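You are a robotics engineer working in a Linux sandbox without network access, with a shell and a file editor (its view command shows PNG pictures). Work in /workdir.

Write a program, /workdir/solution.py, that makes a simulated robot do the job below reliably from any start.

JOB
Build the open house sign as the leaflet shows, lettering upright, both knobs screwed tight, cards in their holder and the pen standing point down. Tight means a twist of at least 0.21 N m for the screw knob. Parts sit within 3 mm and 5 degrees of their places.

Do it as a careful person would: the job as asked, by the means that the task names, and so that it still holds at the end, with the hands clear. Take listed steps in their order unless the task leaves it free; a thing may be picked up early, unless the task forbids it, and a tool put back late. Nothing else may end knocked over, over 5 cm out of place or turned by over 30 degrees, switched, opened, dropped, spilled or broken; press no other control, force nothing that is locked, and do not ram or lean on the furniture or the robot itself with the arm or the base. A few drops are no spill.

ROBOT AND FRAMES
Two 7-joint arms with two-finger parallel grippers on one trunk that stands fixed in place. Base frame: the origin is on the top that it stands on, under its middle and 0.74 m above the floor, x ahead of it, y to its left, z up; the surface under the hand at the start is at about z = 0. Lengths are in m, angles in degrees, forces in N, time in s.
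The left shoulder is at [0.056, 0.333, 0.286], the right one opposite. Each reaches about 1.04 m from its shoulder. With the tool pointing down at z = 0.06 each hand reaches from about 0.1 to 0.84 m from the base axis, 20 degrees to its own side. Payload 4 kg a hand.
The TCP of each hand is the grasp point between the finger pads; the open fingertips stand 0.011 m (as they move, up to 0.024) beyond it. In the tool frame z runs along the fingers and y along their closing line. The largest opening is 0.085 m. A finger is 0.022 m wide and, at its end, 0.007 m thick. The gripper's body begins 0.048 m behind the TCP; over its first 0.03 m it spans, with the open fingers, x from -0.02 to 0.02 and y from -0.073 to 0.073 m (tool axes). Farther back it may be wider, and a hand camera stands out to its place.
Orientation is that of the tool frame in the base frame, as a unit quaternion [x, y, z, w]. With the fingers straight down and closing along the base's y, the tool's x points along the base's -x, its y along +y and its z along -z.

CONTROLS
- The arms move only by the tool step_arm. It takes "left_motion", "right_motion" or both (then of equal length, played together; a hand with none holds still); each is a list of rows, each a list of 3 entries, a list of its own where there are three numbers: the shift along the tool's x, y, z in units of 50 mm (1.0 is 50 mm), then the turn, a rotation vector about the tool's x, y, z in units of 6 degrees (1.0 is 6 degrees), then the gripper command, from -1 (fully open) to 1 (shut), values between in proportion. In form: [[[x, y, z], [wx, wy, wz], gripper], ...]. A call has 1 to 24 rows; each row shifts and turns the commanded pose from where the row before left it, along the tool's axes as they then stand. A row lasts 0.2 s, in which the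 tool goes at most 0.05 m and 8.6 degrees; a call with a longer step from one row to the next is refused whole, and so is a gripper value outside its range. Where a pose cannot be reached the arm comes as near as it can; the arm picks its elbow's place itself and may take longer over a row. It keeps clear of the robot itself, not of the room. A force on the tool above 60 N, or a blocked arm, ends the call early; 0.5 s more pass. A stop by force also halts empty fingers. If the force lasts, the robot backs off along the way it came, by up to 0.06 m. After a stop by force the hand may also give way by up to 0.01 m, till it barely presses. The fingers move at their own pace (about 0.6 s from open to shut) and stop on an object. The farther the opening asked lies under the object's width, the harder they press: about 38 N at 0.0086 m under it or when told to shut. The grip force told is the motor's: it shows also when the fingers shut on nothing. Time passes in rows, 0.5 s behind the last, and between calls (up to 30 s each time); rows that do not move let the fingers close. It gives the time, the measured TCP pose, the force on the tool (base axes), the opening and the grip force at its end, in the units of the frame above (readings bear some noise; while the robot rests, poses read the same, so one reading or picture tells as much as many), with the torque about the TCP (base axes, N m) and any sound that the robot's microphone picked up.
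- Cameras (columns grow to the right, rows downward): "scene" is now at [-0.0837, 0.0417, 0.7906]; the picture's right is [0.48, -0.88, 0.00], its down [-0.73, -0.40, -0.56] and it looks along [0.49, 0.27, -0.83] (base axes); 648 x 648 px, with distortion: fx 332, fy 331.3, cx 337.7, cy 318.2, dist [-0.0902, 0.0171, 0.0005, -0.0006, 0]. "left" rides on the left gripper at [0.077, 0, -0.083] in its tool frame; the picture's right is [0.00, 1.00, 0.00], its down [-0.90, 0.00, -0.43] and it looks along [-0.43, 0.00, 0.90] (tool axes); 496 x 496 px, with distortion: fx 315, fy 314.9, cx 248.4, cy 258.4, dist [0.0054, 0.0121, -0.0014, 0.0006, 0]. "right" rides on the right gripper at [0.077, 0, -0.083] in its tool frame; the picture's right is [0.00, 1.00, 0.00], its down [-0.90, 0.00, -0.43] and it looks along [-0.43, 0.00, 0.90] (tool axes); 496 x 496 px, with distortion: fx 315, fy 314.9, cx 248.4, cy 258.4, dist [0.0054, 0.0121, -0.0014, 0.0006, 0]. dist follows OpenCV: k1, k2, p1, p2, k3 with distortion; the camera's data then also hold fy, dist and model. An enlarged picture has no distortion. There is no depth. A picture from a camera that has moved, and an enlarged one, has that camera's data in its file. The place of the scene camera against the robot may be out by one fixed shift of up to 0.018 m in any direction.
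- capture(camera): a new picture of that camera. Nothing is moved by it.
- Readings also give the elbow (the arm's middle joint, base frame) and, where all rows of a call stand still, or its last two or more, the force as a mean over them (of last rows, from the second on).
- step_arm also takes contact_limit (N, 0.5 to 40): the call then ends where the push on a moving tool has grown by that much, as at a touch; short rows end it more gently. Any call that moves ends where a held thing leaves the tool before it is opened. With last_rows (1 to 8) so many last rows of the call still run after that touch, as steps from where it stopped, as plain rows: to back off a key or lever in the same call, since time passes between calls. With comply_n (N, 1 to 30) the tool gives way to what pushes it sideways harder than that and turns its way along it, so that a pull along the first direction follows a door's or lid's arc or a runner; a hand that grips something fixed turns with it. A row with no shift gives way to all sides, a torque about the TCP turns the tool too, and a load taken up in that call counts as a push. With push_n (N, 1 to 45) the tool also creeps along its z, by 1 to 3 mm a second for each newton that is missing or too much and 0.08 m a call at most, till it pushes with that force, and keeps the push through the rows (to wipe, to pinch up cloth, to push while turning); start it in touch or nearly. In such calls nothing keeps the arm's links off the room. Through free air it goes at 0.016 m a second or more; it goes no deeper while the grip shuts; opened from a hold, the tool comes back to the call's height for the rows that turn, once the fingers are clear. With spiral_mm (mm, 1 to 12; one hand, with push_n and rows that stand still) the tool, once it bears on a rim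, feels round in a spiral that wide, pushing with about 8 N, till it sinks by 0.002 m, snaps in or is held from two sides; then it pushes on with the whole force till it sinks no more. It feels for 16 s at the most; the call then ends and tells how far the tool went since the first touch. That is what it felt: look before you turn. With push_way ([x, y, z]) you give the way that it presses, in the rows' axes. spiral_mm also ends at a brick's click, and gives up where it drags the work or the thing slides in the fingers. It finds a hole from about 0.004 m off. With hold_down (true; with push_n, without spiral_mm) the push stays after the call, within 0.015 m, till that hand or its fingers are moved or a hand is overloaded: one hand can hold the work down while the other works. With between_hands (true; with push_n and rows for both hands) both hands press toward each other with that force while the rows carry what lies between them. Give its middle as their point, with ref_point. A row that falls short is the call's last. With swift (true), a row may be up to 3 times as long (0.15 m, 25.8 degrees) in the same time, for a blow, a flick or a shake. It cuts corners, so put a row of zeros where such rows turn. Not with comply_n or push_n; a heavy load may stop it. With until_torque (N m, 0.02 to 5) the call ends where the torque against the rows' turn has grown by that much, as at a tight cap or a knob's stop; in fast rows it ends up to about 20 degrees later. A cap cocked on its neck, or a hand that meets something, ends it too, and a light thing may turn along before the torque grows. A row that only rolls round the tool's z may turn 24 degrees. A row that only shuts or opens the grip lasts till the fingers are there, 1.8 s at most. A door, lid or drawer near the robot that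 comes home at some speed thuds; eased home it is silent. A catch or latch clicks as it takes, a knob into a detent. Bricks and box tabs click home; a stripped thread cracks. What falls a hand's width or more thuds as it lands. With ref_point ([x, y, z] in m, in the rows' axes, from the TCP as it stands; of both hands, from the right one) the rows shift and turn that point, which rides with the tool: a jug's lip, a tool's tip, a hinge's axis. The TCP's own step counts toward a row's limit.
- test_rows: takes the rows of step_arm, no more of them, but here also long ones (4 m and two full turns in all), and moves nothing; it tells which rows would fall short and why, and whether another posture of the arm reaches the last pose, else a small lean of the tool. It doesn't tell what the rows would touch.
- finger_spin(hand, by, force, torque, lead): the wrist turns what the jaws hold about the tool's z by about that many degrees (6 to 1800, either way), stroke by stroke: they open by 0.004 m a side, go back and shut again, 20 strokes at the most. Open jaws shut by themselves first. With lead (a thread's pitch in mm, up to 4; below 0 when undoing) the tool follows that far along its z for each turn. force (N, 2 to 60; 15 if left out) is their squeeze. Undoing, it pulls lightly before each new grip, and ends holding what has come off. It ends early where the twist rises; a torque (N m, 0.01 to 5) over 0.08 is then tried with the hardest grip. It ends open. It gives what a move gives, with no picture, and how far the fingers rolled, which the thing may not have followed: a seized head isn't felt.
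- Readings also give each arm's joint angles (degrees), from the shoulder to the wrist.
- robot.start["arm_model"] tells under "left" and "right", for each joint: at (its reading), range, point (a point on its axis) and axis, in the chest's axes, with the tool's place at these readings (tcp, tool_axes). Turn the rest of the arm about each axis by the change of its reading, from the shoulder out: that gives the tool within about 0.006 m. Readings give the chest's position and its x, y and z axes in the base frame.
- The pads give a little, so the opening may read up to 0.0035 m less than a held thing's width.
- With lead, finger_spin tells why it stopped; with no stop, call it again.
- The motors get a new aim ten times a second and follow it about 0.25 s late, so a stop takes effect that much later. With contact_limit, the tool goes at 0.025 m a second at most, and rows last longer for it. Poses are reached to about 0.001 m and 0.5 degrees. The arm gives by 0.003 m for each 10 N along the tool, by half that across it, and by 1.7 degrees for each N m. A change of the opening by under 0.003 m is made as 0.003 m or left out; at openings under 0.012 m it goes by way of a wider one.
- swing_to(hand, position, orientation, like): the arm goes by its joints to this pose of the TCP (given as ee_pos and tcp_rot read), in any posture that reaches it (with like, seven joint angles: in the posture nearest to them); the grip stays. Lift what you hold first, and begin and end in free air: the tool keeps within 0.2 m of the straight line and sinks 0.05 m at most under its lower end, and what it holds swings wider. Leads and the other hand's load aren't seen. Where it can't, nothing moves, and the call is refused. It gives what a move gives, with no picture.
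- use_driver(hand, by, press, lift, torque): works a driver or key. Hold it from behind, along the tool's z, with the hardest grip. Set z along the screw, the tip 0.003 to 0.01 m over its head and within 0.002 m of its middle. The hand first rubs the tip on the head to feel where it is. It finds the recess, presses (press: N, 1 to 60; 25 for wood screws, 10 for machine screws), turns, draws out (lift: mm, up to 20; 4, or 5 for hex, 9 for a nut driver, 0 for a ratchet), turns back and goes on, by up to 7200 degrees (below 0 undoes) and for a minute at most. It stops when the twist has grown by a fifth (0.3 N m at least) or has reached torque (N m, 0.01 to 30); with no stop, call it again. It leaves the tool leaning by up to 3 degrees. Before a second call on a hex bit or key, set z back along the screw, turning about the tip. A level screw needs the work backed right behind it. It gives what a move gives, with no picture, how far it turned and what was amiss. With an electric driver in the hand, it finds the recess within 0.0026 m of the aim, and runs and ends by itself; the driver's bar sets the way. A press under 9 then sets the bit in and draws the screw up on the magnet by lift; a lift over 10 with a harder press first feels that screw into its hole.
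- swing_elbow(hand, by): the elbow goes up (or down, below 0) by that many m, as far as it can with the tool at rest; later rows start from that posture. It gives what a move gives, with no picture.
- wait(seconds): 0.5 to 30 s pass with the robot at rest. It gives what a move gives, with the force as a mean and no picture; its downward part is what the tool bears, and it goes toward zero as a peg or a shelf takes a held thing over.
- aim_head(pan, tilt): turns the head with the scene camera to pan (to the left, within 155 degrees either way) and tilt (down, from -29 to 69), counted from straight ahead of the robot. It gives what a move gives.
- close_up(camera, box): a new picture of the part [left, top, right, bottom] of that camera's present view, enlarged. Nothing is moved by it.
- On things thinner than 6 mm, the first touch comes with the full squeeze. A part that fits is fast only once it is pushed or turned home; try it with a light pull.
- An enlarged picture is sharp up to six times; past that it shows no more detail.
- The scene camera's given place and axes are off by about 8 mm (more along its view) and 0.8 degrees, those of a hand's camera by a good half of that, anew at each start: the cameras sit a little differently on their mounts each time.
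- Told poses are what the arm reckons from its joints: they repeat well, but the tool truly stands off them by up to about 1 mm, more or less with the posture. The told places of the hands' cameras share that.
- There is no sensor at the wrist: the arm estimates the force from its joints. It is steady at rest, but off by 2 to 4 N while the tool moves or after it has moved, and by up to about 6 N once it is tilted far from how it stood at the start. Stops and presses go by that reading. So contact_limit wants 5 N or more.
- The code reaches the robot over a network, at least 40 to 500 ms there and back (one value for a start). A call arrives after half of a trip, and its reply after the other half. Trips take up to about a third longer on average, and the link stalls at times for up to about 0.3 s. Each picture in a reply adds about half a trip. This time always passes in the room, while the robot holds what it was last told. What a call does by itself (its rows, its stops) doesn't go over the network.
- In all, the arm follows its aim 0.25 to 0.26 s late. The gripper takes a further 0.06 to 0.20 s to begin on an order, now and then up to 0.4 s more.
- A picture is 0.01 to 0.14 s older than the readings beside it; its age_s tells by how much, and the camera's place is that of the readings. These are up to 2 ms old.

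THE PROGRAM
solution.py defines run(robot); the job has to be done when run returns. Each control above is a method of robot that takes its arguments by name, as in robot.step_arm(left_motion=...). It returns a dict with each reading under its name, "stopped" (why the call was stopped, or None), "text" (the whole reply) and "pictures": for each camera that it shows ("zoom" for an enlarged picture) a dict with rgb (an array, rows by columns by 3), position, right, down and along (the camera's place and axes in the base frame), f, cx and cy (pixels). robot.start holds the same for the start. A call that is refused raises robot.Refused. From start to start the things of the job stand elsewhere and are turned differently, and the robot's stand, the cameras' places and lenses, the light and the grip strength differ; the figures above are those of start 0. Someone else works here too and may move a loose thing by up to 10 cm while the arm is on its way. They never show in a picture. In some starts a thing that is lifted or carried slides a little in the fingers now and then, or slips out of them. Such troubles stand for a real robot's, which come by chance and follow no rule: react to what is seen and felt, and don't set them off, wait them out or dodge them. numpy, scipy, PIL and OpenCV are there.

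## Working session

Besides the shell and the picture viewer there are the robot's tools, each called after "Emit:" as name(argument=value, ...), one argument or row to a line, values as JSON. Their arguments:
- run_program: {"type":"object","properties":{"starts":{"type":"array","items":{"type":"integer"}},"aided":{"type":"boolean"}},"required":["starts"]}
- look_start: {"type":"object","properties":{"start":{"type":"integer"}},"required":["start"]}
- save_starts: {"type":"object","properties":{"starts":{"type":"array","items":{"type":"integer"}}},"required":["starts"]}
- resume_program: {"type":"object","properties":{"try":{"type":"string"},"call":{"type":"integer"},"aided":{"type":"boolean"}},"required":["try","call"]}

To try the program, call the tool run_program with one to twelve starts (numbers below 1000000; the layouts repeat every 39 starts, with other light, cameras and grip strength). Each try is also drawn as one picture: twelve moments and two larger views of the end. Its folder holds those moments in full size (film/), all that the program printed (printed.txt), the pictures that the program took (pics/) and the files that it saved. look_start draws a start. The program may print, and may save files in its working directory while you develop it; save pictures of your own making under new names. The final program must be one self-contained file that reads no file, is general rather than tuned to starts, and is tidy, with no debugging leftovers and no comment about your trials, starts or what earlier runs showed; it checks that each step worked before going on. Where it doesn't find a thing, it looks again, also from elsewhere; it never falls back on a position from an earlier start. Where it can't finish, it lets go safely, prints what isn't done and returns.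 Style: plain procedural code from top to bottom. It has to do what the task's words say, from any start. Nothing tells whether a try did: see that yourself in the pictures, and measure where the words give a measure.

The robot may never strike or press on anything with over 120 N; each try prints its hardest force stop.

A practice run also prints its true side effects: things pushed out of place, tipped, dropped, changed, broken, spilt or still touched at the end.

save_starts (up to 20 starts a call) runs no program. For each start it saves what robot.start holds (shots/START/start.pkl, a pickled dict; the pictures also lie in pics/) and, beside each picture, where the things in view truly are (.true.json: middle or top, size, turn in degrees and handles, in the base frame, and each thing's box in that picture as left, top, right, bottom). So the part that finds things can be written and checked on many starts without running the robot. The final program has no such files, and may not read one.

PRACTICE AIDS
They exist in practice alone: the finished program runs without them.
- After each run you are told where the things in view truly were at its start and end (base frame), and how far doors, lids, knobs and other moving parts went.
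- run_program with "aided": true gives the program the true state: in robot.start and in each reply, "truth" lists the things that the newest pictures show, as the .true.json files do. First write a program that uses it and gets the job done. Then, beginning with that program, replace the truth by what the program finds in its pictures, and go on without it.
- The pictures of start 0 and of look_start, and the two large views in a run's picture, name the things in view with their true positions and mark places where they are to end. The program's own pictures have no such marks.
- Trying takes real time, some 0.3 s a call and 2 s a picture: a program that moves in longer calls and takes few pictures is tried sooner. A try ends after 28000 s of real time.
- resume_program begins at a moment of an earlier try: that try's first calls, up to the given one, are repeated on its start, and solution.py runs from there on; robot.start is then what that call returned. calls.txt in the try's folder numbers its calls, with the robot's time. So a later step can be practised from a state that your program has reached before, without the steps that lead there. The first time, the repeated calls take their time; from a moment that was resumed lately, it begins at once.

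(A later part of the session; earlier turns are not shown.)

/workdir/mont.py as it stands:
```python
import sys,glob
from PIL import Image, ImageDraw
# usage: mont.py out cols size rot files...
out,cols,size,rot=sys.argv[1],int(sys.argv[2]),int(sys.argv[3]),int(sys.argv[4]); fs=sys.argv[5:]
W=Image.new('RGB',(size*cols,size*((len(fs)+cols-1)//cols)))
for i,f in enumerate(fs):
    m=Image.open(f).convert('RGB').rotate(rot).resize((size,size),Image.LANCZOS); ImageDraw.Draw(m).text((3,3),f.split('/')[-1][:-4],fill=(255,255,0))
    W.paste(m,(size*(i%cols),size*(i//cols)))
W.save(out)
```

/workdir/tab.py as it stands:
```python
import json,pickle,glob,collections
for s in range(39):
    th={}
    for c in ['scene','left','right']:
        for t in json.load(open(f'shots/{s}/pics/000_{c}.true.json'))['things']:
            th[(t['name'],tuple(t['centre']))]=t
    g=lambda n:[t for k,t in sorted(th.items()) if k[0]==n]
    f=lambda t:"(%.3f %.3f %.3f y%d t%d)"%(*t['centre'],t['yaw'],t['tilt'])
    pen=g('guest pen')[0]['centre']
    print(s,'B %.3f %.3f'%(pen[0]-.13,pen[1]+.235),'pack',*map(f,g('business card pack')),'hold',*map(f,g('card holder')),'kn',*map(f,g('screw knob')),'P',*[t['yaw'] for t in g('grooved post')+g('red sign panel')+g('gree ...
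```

View /workdir/a.png

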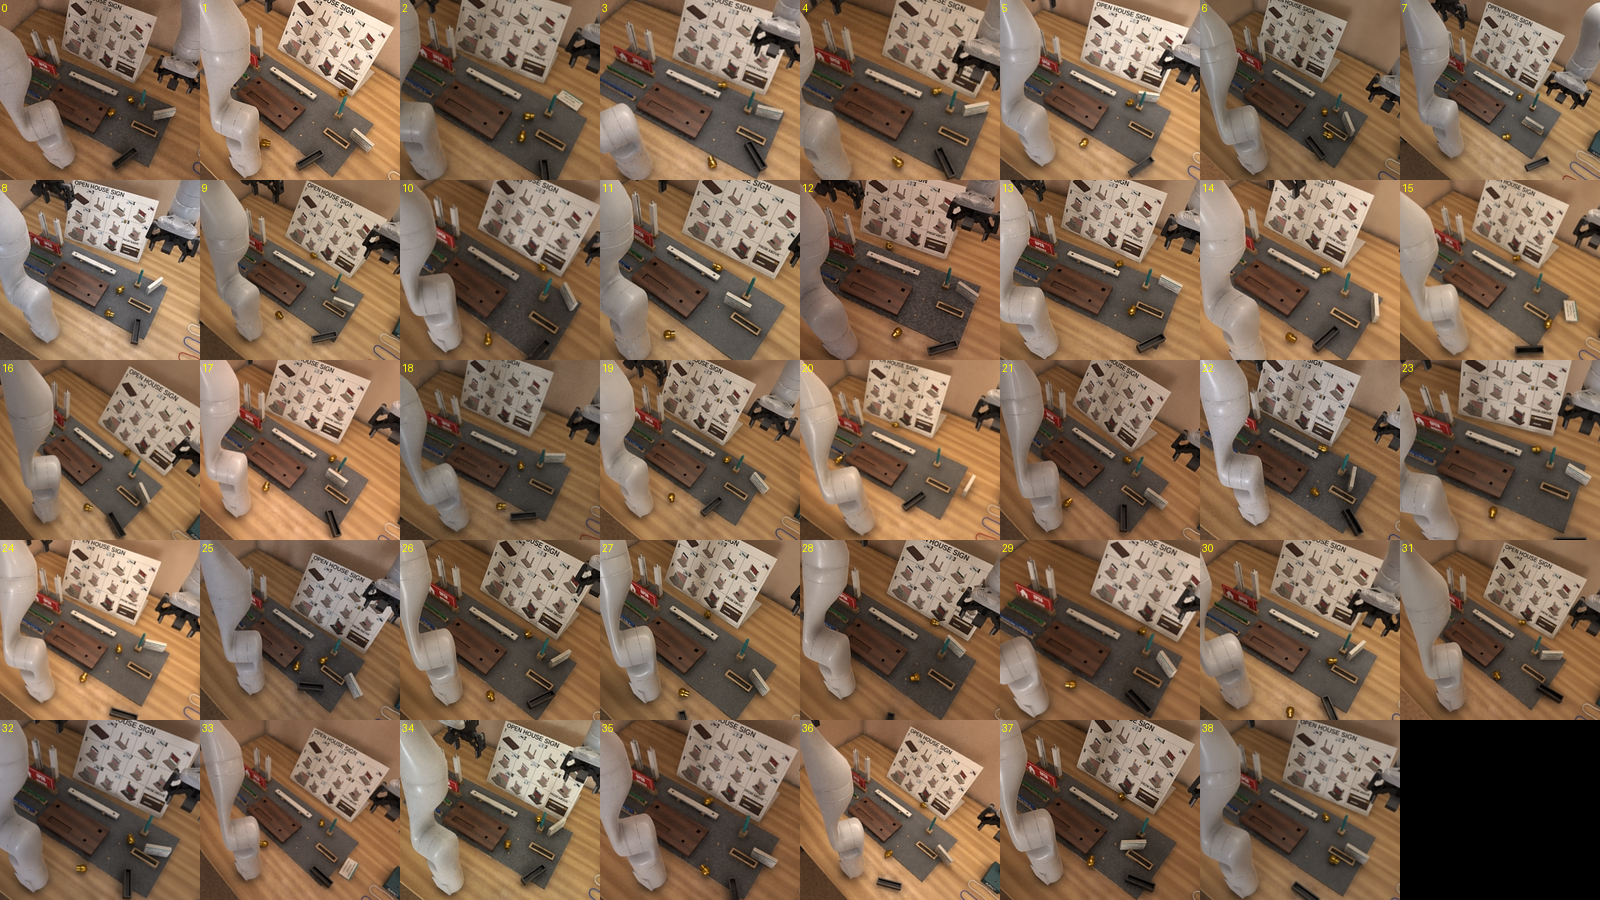

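```bash
cd /workdir
cat > solution.py <<'E'
import numpy as np, pickle, os
from scipy.spatial.transform import Rotation as Rot
DOWN=Rot.from_quat([0,1,0,0]).as_matrix()
def rz(a): return Rot.from_euler('z',a,degrees=True).as_matrix()
def ry(a): return Rot.from_euler('y',a,degrees=True).as_matrix()
S={}; LOG=[]
def pose(h): return np.array(S['r'][h+'_ee_pos']),Rot.from_quat(S['r'][h+'_tcp_rot']).as_matrix()
def move(robot,h,p,R,g=-1):
    p0,R0=pose(h); p=np.array(p)
    w=Rot.from_matrix(R0.T@R).as_rotvec()
    n=int(max(1,np.ceil(np.linalg.norm(p-p0)/0.04),np.ceil(np.degrees(np.linalg.norm(w))/8)))
    rows=[]
    for i in range(n):
        Ri=R0@Rot.from_rotvec(w*i/n).as_matrix()
        rows.append([list(Ri.T@(p-p0)/n/0.05),list(np.degrees(w)/n/6),g])
    for i in range(0,n,24):
        S['r']=robot.step_arm(**{h+'_motion':rows[i:i+24]})
    p1,R1=pose(h)
    print('move',np.round(p,4),'err mm',np.round((p1-p)*1000,1),np.round(np.degrees(Rot.from_matrix(R1@R.T).as_rotvec()),2),S['r']['stopped'],S['r'][h+'_joint angles'],S['r']['t'])
def snap(robot,tag,box,cam='left'):
    S['r']=robot.wait(seconds=0.5)
    r=robot.close_up(camera=cam,box=box)
    LOG.append(dict(tag=tag,cam=cam,pic=r['pictures']['zoom'],state={k:v for k,v in S['r'].items() if k not in('pictures','text')},keys=list(r),truth=r.get('truth')))
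    print(tag,S['r']['left_ee_pos'],S['r']['left_tcp_rot'],S['r']['left_grip_width'],r['pictures']['zoom']['position'],list(r))
def look(robot,h,P,dist,yaw,lean,half,g=-1):
    R=rz(yaw)@ry(25.5-lean)@DOWN
    cam=np.array(P)-R@np.array([-0.43,0,0.903])*dist
    move(robot,h,cam-R@np.array([0.077,0,-0.083]),R,g)
    w=min(247,int(315*half/dist))
    snap(robot,'base',[248-w,248-w,248+w,248+w])
def run(robot):
    S['r']=robot.start
    t=[t for t in robot.start['truth'] if t['name']=='cap rail'][0]
    B=np.array([t['centre'][0]-0.135,t['centre'][1],0.034])
    move(robot,'right',[0.35,-0.25,0.38],DOWN)
    move(robot,'left',[0.33,0.5,0.35],rz(-60)@DOWN)
    move(robot,'left',[0.3,0.15,0.33],rz(-90)@DOWN)
    for g in [-1,0,1]:
        S['r']=robot.step_arm(left_motion=[[[0,0,0],[0,0,0],g]])
        if g==-1:
            snap(robot,'fl',[10,300,170,460]); snap(robot,'fr',[326,300,486,460]); snap(robot,'full',[0,0,496,496])
        else: snap(robot,'f',[148,270,348,470] if g==0 else [168,290,328,450])
    S['r']=robot.step_arm(left_motion=[[[0,0,0],[0,0,0],-1]])
    look(robot,'left',B,0.36,-90,15,0.15)
    look(robot,'left',B,0.36,-140,25,0.16)
    look(robot,'left',B,0.36,-180,0,0.15)
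    look(robot,'left',B,0.42,-230,25,0.16)
    look(robot,'left',B,0.36,-270,15,0.15)
    look(robot,'left',B,0.36,-310,15,0.16)
    pickle.dump(LOG,open('log.pkl','wb'))
E
```

```text
(no output)
```

Emit:
run_program(
  starts=[7,1,2,0],
  aided=true,
)

```text
start 7: the program ran to its end; ended at 39 s after 35 calls; force stops 0; side effects: none; picture: runs/006_start7/film.png
truly, at the start (base frame, m): grooved post middle [0.455, 0.69, 0.101], turned -90.0 degrees; grooved post middle [0.455, 0.6, 0.101], turned 90.0 degrees; green sign strip middle [0.325, 0.645, 0.023], turned -90.0 degrees; red sign panel middle [0.39, 0.645, 0.051], turned -90.0 degrees; blue sign strip middle [0.26, 0.645, 0.023], turned -90.0 degrees; cap rail middle [0.43, 0.39, 0.025], turned -90.0 degrees; card holder middle [0.207, 0.004, 0.014], turned 148.0 degrees; business card pack middle [0.34, 0.105, 0.034], turned -90.0 degrees; guest pen middle [0.425, 0.155, 0.072], turned -90.0 degrees; screw knob middle [0.229, 0.169, 0.023], turned -148.0 degrees; screw knob middle [0.44, 0.237, 0.023], turned 60.0 degrees; studio microphone middle [0.45, -0.188, 0.069], turned -90.0 degrees; sign parts board middle [0.355, 0.39, 0.017], turned -90.0 degrees; white lead middle [0.362, -0.203, 0.003]; sign leaflet middle [0.614, 0.402, 0.133], turned -91.0 degrees; sign base middle [0.295, 0.39, 0.021], turned -90.0 degrees
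truly, at the end (base frame, m): grooved post middle [0.455, 0.69, 0.101], turned -90.0 degrees; grooved post middle [0.455, 0.6, 0.101], turned 90.0 degrees; green sign strip middle [0.325, 0.645, 0.023], turned -90.0 degrees; red sign panel middle [0.39, 0.645, 0.051], turned -90.0 degrees; blue sign strip middle [0.26, 0.645, 0.023], turned -90.0 degrees; cap rail middle [0.43, 0.39, 0.025], turned -90.0 degrees; card holder middle [0.207, 0.004, 0.014], turned 148.0 degrees; business card pack middle [0.34, 0.105, 0.034], turned -90.0 degrees; guest pen middle [0.425, 0.155, 0.072], turned -90.0 degrees; screw knob middle [0.229, 0.169, 0.023], turned -148.0 degrees; screw knob middle [0.44, 0.237, 0.023], turned 60.0 degrees; sign base middle [0.295, 0.39, 0.021], turned -90.0 degrees; sign parts board middle [0.355, 0.39, 0.017], turned -90.0 degrees; studio microphone middle [0.45, -0.188, 0.069], turned -90.0 degrees; desk camera middle [0.45, -0.313, 0.051], turned -90.0 degrees; white lead middle [0.362, -0.203, 0.003]
3305] [0.706, 0.708, 0.0, -0.001] 0.0853 [0.3018 0.2271 0.413 ] ['stopped', 'text', '3.11 times; it has an f, cx and cy of its own', 'truth', 'pictures']
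full [0.301, 0.1502, 0.3305] [0.706, 0.708, 0.0, -0.001] 0.0853 [0.3017 0.2271 0.413 ] ['stopped', 'text', '1.01 times; it has an f, cx and cy of its own', 'truth', 'pictures']
f [0.301, 0.1502, 0.3305] [0.706, 0.708, 0.0, -0.001] 0.0424 [0.3017 0.2271 0.413 ] ['stopped', 'text', '2.48 times; it has an f, cx and cy of its own', 'truth', 'pictures']
f [0.301, 0.1502, 0.3305] [0.706, 0.708, 0.0, -0.001] 0.0 [0.3017 0.2271 0.4129] ['stopped', 'text', '3.10 times; it has an f, cx and cy of its own', 'truth', 'pictures']
move [0.295  0.4224 0.2862] err mm [-1.1  1.  -1. ] [-0.36  0.23  0.1 ] None [-9.2, -7.5, 0.4, 118.6, 10.9, 67.8, -84.5] 22.1
base [0.2945, 0.4223, 0.2859] [0.704, 0.704, 0.065, -0.066] 0.0848 [0.2954 0.483  0.3812] ['stopped', 'text', '1.89 times; it has an f, cx and cy of its own', 'truth', 'pictures']
move [0.353  0.4386 0.2767] err mm [0.6 0.6 0.1] [ 0.05  0.03 -0.23] None [-11.1, 2.5, 9.8, 109.9, -0.2, 67.1, -18.9] 25.2
base [0.3534, 0.439, 0.2768] [0.94, 0.342, 0.005, -0.002] 0.0848 [0.4123 0.4881 0.36  ] ['stopped', 'text', '1.77 times; it has an f, cx and cy of its own', 'truth', 'pictures']
move [0.261 0.39  0.286] err mm [-0.  -0.5 -0.3] [-0.11  0.09 -0.03] None [-3.1, -33.4, 15.3, 136.1, 0.8, 52.0, 17.4] 28.2
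base [0.2613, 0.3897, 0.2859] [0.976, 0.0, 0.22, 0.001] 0.0848 [0.2958 0.3902 0.3933] ['stopped', 'text', '1.89 times; it has an f, cx and cy of its own', 'truth', 'pictures']
move [0.3599 0.3126 0.3312] err mm [ 0.2 -0.4 -0.4] [ 0.03  0.11 -0.16] None [16.0, -1.5, 12.9, 103.6, 0.0, 77.7, 47.1] 31.6
base [0.3599, 0.3125, 0.331] [0.906, -0.423, 0.004, 0.002] 0.0848 [0.4091 0.2543 0.4142] ['stopped', 'text', '2.07 times; it has an f, cx and cy of its own', 'truth', 'pictures']
move [0.295  0.3576 0.2862] err mm [-0.4  0.4  1. ] [-0.37 -0.15  0.18] None [10.7, -7.7, 27.5, 117.8, -7.3, 72.2, 108.7] 34.6
base [0.2948, 0.358, 0.2863] [0.706, -0.702, 0.066, 0.066] 0.0848 [0.2956 0.2981 0.3815] ['stopped', 'text', '1.89 times; it has an f, cx and cy of its own', 'truth', 'pictures']
move [0.2742 0.3652 0.2862] err mm [ 0.7 -0.2  0.5] [ 0.35  0.15 -0.51] None [14.8, -5.5, 29.3, 116.2, -3.1, 77.3, 145.5] 37.5
base [0.2748, 0.365, 0.2866] [-0.419, 0.903, -0.036, -0.083] 0.0848 [0.2365 0.3189 0.3815] ['stopped', 'text', '1.77 times; it has an f, cx and cy of its own', 'truth', 'pictures']

start 1: the program ran to its end; ended at 48 s after 35 calls; force stops 0; side effects: none; picture: runs/006_start1/film.png
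truly, at the start (base frame, m): grooved post middle [0.455, 0.74, 0.101], turned -90.0 degrees; grooved post middle [0.455, 0.65, 0.101], turned 90.0 degrees; green sign strip middle [0.325, 0.695, 0.023], turned -90.0 degrees; red sign panel middle [0.39, 0.695, 0.051], turned -90.0 degrees; blue sign strip middle [0.26, 0.695, 0.023], turned -90.0 degrees; cap rail middle [0.43, 0.44, 0.025], turned -90.0 degrees; card holder middle [0.207, 0.175, 0.021], turned -19.0 degrees; business card pack middle [0.384, 0.081, 0.034], turned 83.0 degrees; guest pen middle [0.425, 0.205, 0.072], turned -90.0 degrees; screw knob middle [0.152, 0.335, 0.015], turned -147.0 degrees; screw knob middle [0.532, 0.254, 0.019], turned -3.0 degrees; studio microphone middle [0.45, -0.138, 0.069], turned -90.0 degrees; sign base middle [0.295, 0.44, 0.021], turned -90.0 degrees; sign parts board middle [0.355, 0.44, 0.017], turned -90.0 degrees; white lead middle [0.362, -0.153, 0.003]; blue lead middle [0.296, -0.153, 0.003]
truly, at the end (base frame, m): grooved post middle [0.455, 0.74, 0.101], turned -90.0 degrees; grooved post middle [0.455, 0.65, 0.101], turned 90.0 degrees; green sign strip middle [0.325, 0.695, 0.023], turned -90.0 degrees; red sign panel middle [0.39, 0.695, 0.051], turned -90.0 degrees; blue sign strip middle [0.26, 0.695, 0.023], turned -90.0 degrees; cap rail middle [0.43, 0.44, 0.025], turned -90.0 degrees; card holder middle [0.207, 0.175, 0.021], turned -19.0 degrees; business card pack middle [0.384, 0.081, 0.034], turned 83.0 degrees; guest pen middle [0.425, 0.205, 0.072], turned -90.0 degrees; screw knob middle [0.152, 0.335, 0.015], turned -147.0 degrees; screw knob middle [0.532, 0.254, 0.019], turned -3.0 degrees; sign base middle [0.295, 0.44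, 0.021], turned -90.0 degrees; sign parts board middle [0.355, 0.44, 0.017], turned -90.0 degrees; desk camera middle [0.45, -0.262, 0.051], turned -90.0 degrees; white plug middle [0.345, -0.272, 0.006], turned 180.0 degrees; white plug middle [0.379, -0.272, 0.006], turned -180.0 degrees
0.3303] [0.705, 0.71, -0.001, 0.0] 0.0851 [0.3012 0.2282 0.4126] ['stopped', 'text', '3.11 times; it has an f, cx and cy of its own', 'truth', 'pictures']
full [0.3013, 0.1507, 0.3303] [0.705, 0.71, -0.001, 0.0] 0.0851 [0.3012 0.2282 0.4126] ['stopped', 'text', '1.01 times; it has an f, cx and cy of its own', 'truth', 'pictures']
f [0.3013, 0.1507, 0.3302] [0.705, 0.71, -0.001, 0.0] 0.0425 [0.3012 0.2282 0.4126] ['stopped', 'text', '2.48 times; it has an f, cx and cy of its own', 'truth', 'pictures']
f [0.3013, 0.1507, 0.3302] [0.705, 0.71, -0.001, 0.0] 0.0 [0.3012 0.2282 0.4126] ['stopped', 'text', '3.10 times; it has an f, cx and cy of its own', 'truth', 'pictures']
move [0.295  0.4724 0.2862] err mm [ 0.9 -1.1  0.8] [ 0.05  0.03 -0.32] None [-12.5, -6.1, 6.8, 117.1, 11.6, 65.8, -74.9] 26.2
base [0.2958, 0.4713, 0.287] [0.705, 0.703, 0.065, -0.065] 0.0851 [0.2964 0.532  0.382 ] ['stopped', 'text', '1.89 times; it has an f, cx and cy of its own', 'truth', 'pictures']
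move [0.353  0.4886 0.2767] err mm [-0.2  0.5 -0.2] [ 0.02 -0.22 -0.12] None [-15.9, 5.0, 14.0, 107.4, -1.2, 67.1, -9.6] 30.7
base [0.3523, 0.4898, 0.2765] [0.94, 0.341, 0.007, -0.002] 0.0851 [0.4106 0.5388 0.3604] ['stopped', 'text', '1.77 times; it has an f, cx and cy of its own', 'truth', 'pictures']
move [0.261 0.44  0.286] err mm [ 0.4 -0.3  1. ] [0.09 0.09 0.14] None [-10.6, -28.9, 24.6, 133.7, -3.1, 51.7, 36.0] 34.3
base [0.2614, 0.4397, 0.2869] [0.976, 0.001, 0.218, 0.001] 0.0851 [0.2958 0.4403 0.3944] ['stopped', 'text', '1.89 times; it has an f, cx and cy of its own', 'truth', 'pictures']
move [0.3599 0.3626 0.3312] err mm [-0.1 -0.1 -1. ] [0.03 0.11 0.31] None [8.0, -1.4, 14.5, 103.6, 0.0, 77.5, 56.2] 38.8
base [0.3598, 0.3626, 0.3302] [0.908, -0.419, 0.003, 0.002] 0.0851 [0.4094 0.305  0.4139] ['stopped', 'text', '2.07 times; it has an f, cx and cy of its own', 'truth', 'pictures']
move [0.295  0.4076 0.2862] err mm [0.6 1.1 1. ] [ 0.04 -0.59 -0.19] None [0.7, -4.6, 29.0, 115.3, -7.6, 73.3, 120.9] 42.3
base [0.2955, 0.4087, 0.2865] [-0.704, 0.704, -0.067, -0.061] 0.0851 [0.295  0.3482 0.3818] ['stopped', 'text', '1.89 times; it has an f, cx and cy of its own', 'truth', 'pictures']
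move [0.2742 0.4152 0.2862] err mm [0.2 0.2 0.3] [-0.11  0.32 -0.49] None [2.9, -2.2, 29.4, 113.6, -3.0, 78.4, 157.7] 46.0
base [0.2743, 0.4154, 0.2865] [-0.417, 0.904, -0.038, -0.086] 0.0851 [0.2357 0.3702 0.382 ] ['stopped', 'text', '1.77 times; it has an f, cx and cy of its own', 'truth', 'pictures']

start 2: the program ran to its end; ended at 39 s after 35 calls; force stops 0; side effects: none; picture: runs/006_start2/film.png
truly, at the start (base frame, m): grooved post middle [0.455, 0.64, 0.101], turned -90.0 degrees; grooved post middle [0.455, 0.55, 0.101], turned 90.0 degrees; green sign strip middle [0.325, 0.595, 0.023], turned -90.0 degrees; red sign panel middle [0.39, 0.595, 0.051], turned -90.0 degrees; blue sign strip middle [0.26, 0.595, 0.023], turned -90.0 degrees; cap rail middle [0.43, 0.34, 0.025], turned -90.0 degrees; card holder middle [0.22, 0.017, 0.022], turned 33.0 degrees; business card pack middle [0.531, 0.064, 0.007], turned 81.0 degrees; guest pen middle [0.425, 0.105, 0.072], turned -90.0 degrees; screw knob middle [0.295, 0.139, 0.023], turned 106.0 degrees; screw knob middle [0.376, 0.16, 0.023], turned -146.0 degrees; sign leaflet middle [0.628, 0.4, 0.133], turned -84.0 degrees; sign parts board middle [0.355, 0.34, 0.017], turned -90.0 degrees; sign base middle [0.295, 0.34, 0.021], turned -90.0 degrees; studio microphone middle [0.45, -0.238, 0.069], turned -90.0 degrees
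truly, at the end (base frame, m): grooved post middle [0.455, 0.64, 0.101], turned -90.0 degrees; grooved post middle [0.455, 0.55, 0.101], turned 90.0 degrees; green sign strip middle [0.325, 0.595, 0.023], turned -90.0 degrees; red sign panel middle [0.39, 0.595, 0.051], turned -90.0 degrees; blue sign strip middle [0.26, 0.595, 0.023], turned -90.0 degrees; cap rail middle [0.43, 0.34, 0.025], turned -90.0 degrees; card holder middle [0.22, 0.017, 0.022], turned 33.0 degrees; business card pack middle [0.531, 0.064, 0.007], turned 81.0 degrees; guest pen middle [0.425, 0.105, 0.072], turned -90.0 degrees; screw knob middle [0.295, 0.139, 0.023], turned 106.0 degrees; screw knob middle [0.376, 0.16, 0.023], turned -146.0 degrees; sign base middle [0.295, 0.34, 0.021], turned -90.0 degrees; sign parts board middle [0.355, 0.34, 0.017], turned -90.0 degrees; studio microphone middle [0.45, -0.238, 0.069], turned -90.0 degrees; white lead middle [0.362, -0.253, 0.003]; desk camera middle [0.45, -0.363, 0.051], turned -90.0 degrees
 0.001, 0.001] 0.0853 [0.3005 0.2272 0.4126] ['stopped', 'text', '3.11 times; it has an f, cx and cy of its own', 'truth', 'pictures']
full [0.3006, 0.1498, 0.3298] [0.707, 0.707, 0.001, 0.001] 0.0853 [0.3005 0.2272 0.4126] ['stopped', 'text', '1.01 times; it has an f, cx and cy of its own', 'truth', 'pictures']
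f [0.3003, 0.1495, 0.3297] [0.707, 0.707, -0.003, -0.001] 0.0425 [0.3009 0.2273 0.4124] ['stopped', 'text', '2.48 times; it has an f, cx and cy of its own', 'truth', 'pictures']
f [0.3003, 0.1495, 0.3298] [0.707, 0.707, -0.003, -0.001] 0.0 [0.3009 0.2273 0.4124] ['stopped', 'text', '3.10 times; it has an f, cx and cy of its own', 'truth', 'pictures']
move [0.295  0.3724 0.2862] err mm [-0.9  1.2  0.8] [ 0.05  0.   -0.  ] None [-11.1, -8.0, -12.0, 118.5, 9.5, 69.8, -94.1] 21.6
base [0.2944, 0.3731, 0.287] [0.704, 0.704, 0.066, -0.066] 0.0849 [0.2943 0.4336 0.3824] ['stopped', 'text', '1.89 times; it has an f, cx and cy of its own', 'truth', 'pictures']
move [0.353  0.3886 0.2767] err mm [ 0.  -0.3 -0. ] [-0.17 -0.05  0.13] None [-12.0, 0.9, -0.6, 111.6, 0.1, 67.2, -28.8] 24.9
base [0.3528, 0.3883, 0.2768] [0.939, 0.345, 0.004, -0.001] 0.0849 [0.4109 0.4382 0.3598] ['stopped', 'text', '1.77 times; it has an f, cx and cy of its own', 'truth', 'pictures']
move [0.261 0.34  0.286] err mm [ 0.3  0.6 -0.5] [ 0.24 -0.27 -0.53] None [-2.9, -34.9, 2.3, 137.2, -1.1, 51.9, 6.2] 28.1
base [0.2614, 0.3407, 0.2854] [0.975, -0.005, 0.222, -0.001] 0.0849 [0.2944 0.3405 0.3933] ['stopped', 'text', '1.89 times; it has an f, cx and cy of its own', 'truth', 'pictures']
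move [0.3599 0.2626 0.3312] err mm [0.8 0.2 0.7] [-0.03  0.26  0.3 ] None [14.3, -0.2, 2.4, 102.1, -0.4, 77.9, 37.9] 31.5
base [0.3605, 0.2631, 0.3321] [0.908, -0.42, 0.003, 0.003] 0.0849 [0.4098 0.2059 0.4157] ['stopped', 'text', '2.07 times; it has an f, cx and cy of its own', 'truth', 'pictures']
move [0.295  0.3076 0.2862] err mm [-0.9  0.1  0.2] [-0.05 -0.21 -0.47] None [9.6, -8.7, 15.7, 119.2, -8.8, 70.3, 99.4] 34.6
base [0.2943, 0.3075, 0.2861] [-0.702, 0.706, -0.064, -0.065] 0.0849 [0.2939 0.2475 0.3814] ['stopped', 'text', '1.89 times; it has an f, cx and cy of its own', 'truth', 'pictures']
move [0.2742 0.3152 0.2862] err mm [ 0.2 -0.1  0.1] [ 0.06 -0.22  0.  ] None [14.0, -6.6, 18.4, 117.4, -5.6, 76.0, 135.8] 37.4
base [0.2744, 0.3151, 0.2862] [-0.423, 0.902, -0.039, -0.081] 0.0849 [0.2354 0.269  0.3814] ['stopped', 'text', '1.77 times; it has an f, cx and cy of its own', 'truth', 'pictures']

start 0: the program ran to its end; ended at 39 s after 35 calls; force stops 0; side effects: none; picture: runs/006_start0/film.png
truly, at the start (base frame, m): grooved post middle [0.405, 0.69, 0.101], turned -90.0 degrees; grooved post middle [0.405, 0.6, 0.101], turned 90.0 degrees; green sign strip middle [0.275, 0.645, 0.023], turned -90.0 degrees; red sign panel middle [0.34, 0.645, 0.051], turned -90.0 degrees; blue sign strip middle [0.21, 0.645, 0.023], turned -90.0 degrees; cap rail middle [0.38, 0.39, 0.025], turned -90.0 degrees; card holder middle [0.152, 0.119, 0.02], turned 154.0 degrees; business card pack middle [0.378, 0.061, 0.034], turned -50.0 degrees; guest pen middle [0.375, 0.155, 0.072], turned -90.0 degrees; screw knob middle [0.292, 0.249, 0.023], turned 74.0 degrees; screw knob middle [0.382, 0.207, 0.023], turned 139.0 degrees; studio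 microphone middle [0.4, -0.188, 0.069], turned -90.0 degrees; white lead middle [0.312, -0.203, 0.003]; blue lead middle [0.246, -0.203, 0.003]; sign base middle [0.245, 0.39, 0.021], turned -90.0 degrees; red lead middle [0.18, -0.203, 0.003]
truly, at the end (base frame, m): grooved post middle [0.405, 0.69, 0.101], turned -90.0 degrees; grooved post middle [0.405, 0.6, 0.101], turned 90.0 degrees; green sign strip middle [0.275, 0.645, 0.023], turned -90.0 degrees; red sign panel middle [0.34, 0.645, 0.051], turned -90.0 degrees; blue sign strip middle [0.21, 0.645, 0.023], turned -90.0 degrees; cap rail middle [0.38, 0.39, 0.025], turned -90.0 degrees; card holder middle [0.152, 0.119, 0.02], turned 154.0 degrees; business card pack middle [0.378, 0.061, 0.034], turned -50.0 degrees; guest pen middle [0.375, 0.155, 0.072], turned -90.0 degrees; screw knob middle [0.292, 0.249, 0.023], turned 74.0 degrees; screw knob middle [0.382, 0.207, 0.023], turned 139.0 degrees; sign base middle [0.245, 0.39, 0.021], turned -90.0 degrees; sign parts board middle [0.305, 0.39, 0.017], turned -90.0 degrees; studio microphone middle [0.4, -0.188, 0.069], turned -90.0 degrees; desk camera middle [0.4, -0.313, 0.051], turned -90.0 degrees; white plug middle [0.329, -0.322, 0.006], turned -180.0 degrees
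[0.707, 0.708, -0.001, 0.0] 0.0853 [0.2986 0.2268 0.4126] ['stopped', 'text', '3.11 times; it has an f, cx and cy of its own', 'truth', 'pictures']
full [0.299, 0.1499, 0.3299] [0.707, 0.708, -0.001, 0.0] 0.0853 [0.2986 0.2268 0.4126] ['stopped', 'text', '1.01 times; it has an f, cx and cy of its own', 'truth', 'pictures']
f [0.299, 0.1499, 0.3298] [0.707, 0.708, -0.001, 0.0] 0.0425 [0.2986 0.2269 0.4126] ['stopped', 'text', '2.48 times; it has an f, cx and cy of its own', 'truth', 'pictures']
f [0.299, 0.1499, 0.3298] [0.707, 0.708, -0.001, 0.0] 0.0 [0.2986 0.2268 0.4125] ['stopped', 'text', '3.10 times; it has an f, cx and cy of its own', 'truth', 'pictures']
move [0.245  0.4224 0.2862] err mm [0.7 0.3 0.9] [-0.12  0.17 -0.07] None [-16.4, -14.8, -3.5, 123.5, 9.9, 69.4, -80.2] 21.6
base [0.2457, 0.4227, 0.2871] [0.705, 0.704, 0.064, -0.065] 0.0853 [0.2455 0.483  0.3823] ['stopped', 'text', '1.89 times; it has an f, cx and cy of its own', 'truth', 'pictures']
move [0.303  0.4386 0.2767] err mm [ 0.2 -0.2  0.2] [ 0.34  0.26 -0.23] None [-10.8, -4.1, 12.0, 116.3, 1.5, 67.3, -17.6] 24.9
base [0.3032, 0.4385, 0.2769] [0.94, 0.342, 0.004, -0.005] 0.0853 [0.3615 0.4868 0.3603] ['stopped', 'text', '1.77 times; it has an f, cx and cy of its own', 'truth', 'pictures']
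move [0.211 0.39  0.286] err mm [-0.9 -0.3  0.1] [-0.2  -0.15 -0.16] None [-2.4, -43.8, 16.7, 137.6, 4.6, 60.2, 15.8] 28.0
base [0.2104, 0.3898, 0.2862] [0.975, 0.0, 0.221, 0.003] 0.0853 [0.2439 0.39   0.3937] ['stopped', 'text', '1.89 times; it has an f, cx and cy of its own', 'truth', 'pictures']
move [0.3099 0.3126 0.3312] err mm [ 0.8 -0.4 -0.2] [-0.13  0.31 -0.31] None [20.6, -8.6, 14.7, 109.7, 1.7, 78.5, 43.8] 31.5
base [0.3105, 0.3125, 0.3311] [0.906, -0.423, 0.004, 0.005] 0.0853 [0.3591 0.2544 0.4144] ['stopped', 'text', '2.07 times; it has an f, cx and cy of its own', 'truth', 'pictures']
move [0.245  0.3576 0.2862] err mm [-0.  -0.3 -0.1] [ 0.28 -0.15  0.1 ] None [24.3, -18.4, 34.8, 123.5, 0.3, 73.1, 98.7] 34.6
base [0.2454, 0.3574, 0.2862] [0.706, -0.703, 0.062, 0.061] 0.0853 [0.2451 0.2963 0.3811] ['stopped', 'text', '1.89 times; it has an f, cx and cy of its own', 'truth', 'pictures']
move [0.2242 0.3652 0.2862] err mm [-0.1  0.9  0.1] [-0.35 -0.16 -0.08] None [36.5, -18.5, 43.1, 122.2, 4.8, 78.9, 133.1] 37.7
base [0.224, 0.3661, 0.2861] [-0.422, 0.902, -0.041, -0.084] 0.0853 [0.1849 0.3198 0.3818] ['stopped', 'text', '1.77 times; it has an f, cx and cy of its own', 'truth', 'pictures']
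```

```bash
cd /workdir; f=(runs/006_start7/pics/*zoom.png); g=(runs/006_start0/pics/*zoom.png); python3 mont.py a.png 3 496 0 ${f[@]:0:5} ${g[3]}; python3 - <<'E'
import pickle,numpy as np
from scipy.spatial.transform import Rotation as Rot
A=[]
for s in [7,1,2,0]:
    L=pickle.load(open(f'runs/006_start{s}/log.pkl','rb'))
    a=[]
    for e in L:
        p=e['pic']; Rc=np.array([p['right'],p['down'],p['along']]).T
        Rt=Rot.from_quat(e['state']['left_tcp_rot']).as_matrix()
        a.append(np.r_[Rt.T@(p['position']-e['state']['left_ee_pos'])*1000,Rot.from_matrix(Rt.T@Rc).as_euler('ZXY',degrees=True)])
    print(s,np.mean(a,0).round(3),np.std(a,0).round(3))
print({k:v for k,v in L[2]['pic'].items() if k!='rgb'})
E
```

```text
7 [ 7.6971e+01  3.3800e-01 -8.2398e+01  9.0067e+01 -2.5478e+01  2.6000e-02] [0.373 0.507 0.089 0.03  0.034 0.036]
1 [ 7.7072e+01  1.2700e-01 -8.2603e+01  9.0029e+01 -2.5516e+01  9.0000e-03] [0.384 0.281 0.24  0.063 0.037 0.061]
2 [ 7.7016e+01 -1.3000e-02 -8.2786e+01  8.9985e+01 -2.5485e+01 -1.5000e-02] [0.519 0.26  0.182 0.054 0.083 0.063]
0 [ 7.6769e+01 -1.0200e-01 -8.2725e+01  8.9956e+01 -2.5534e+01 -4.2000e-02] [0.207 0.374 0.146 0.048 0.06  0.041]
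{'position': array([0.2986, 0.2268, 0.4126]), 'right': array([ 1.    ,  0.0021, -0.0022]), 'down': array([ 0.0028, -0.9016,  0.4326]), 'along': array([-0.0012, -0.4326, -0.9016]), 'f': 317.5, 'cx': 248.6, 'cy': 257.3, 'age_s': 0.115}
```

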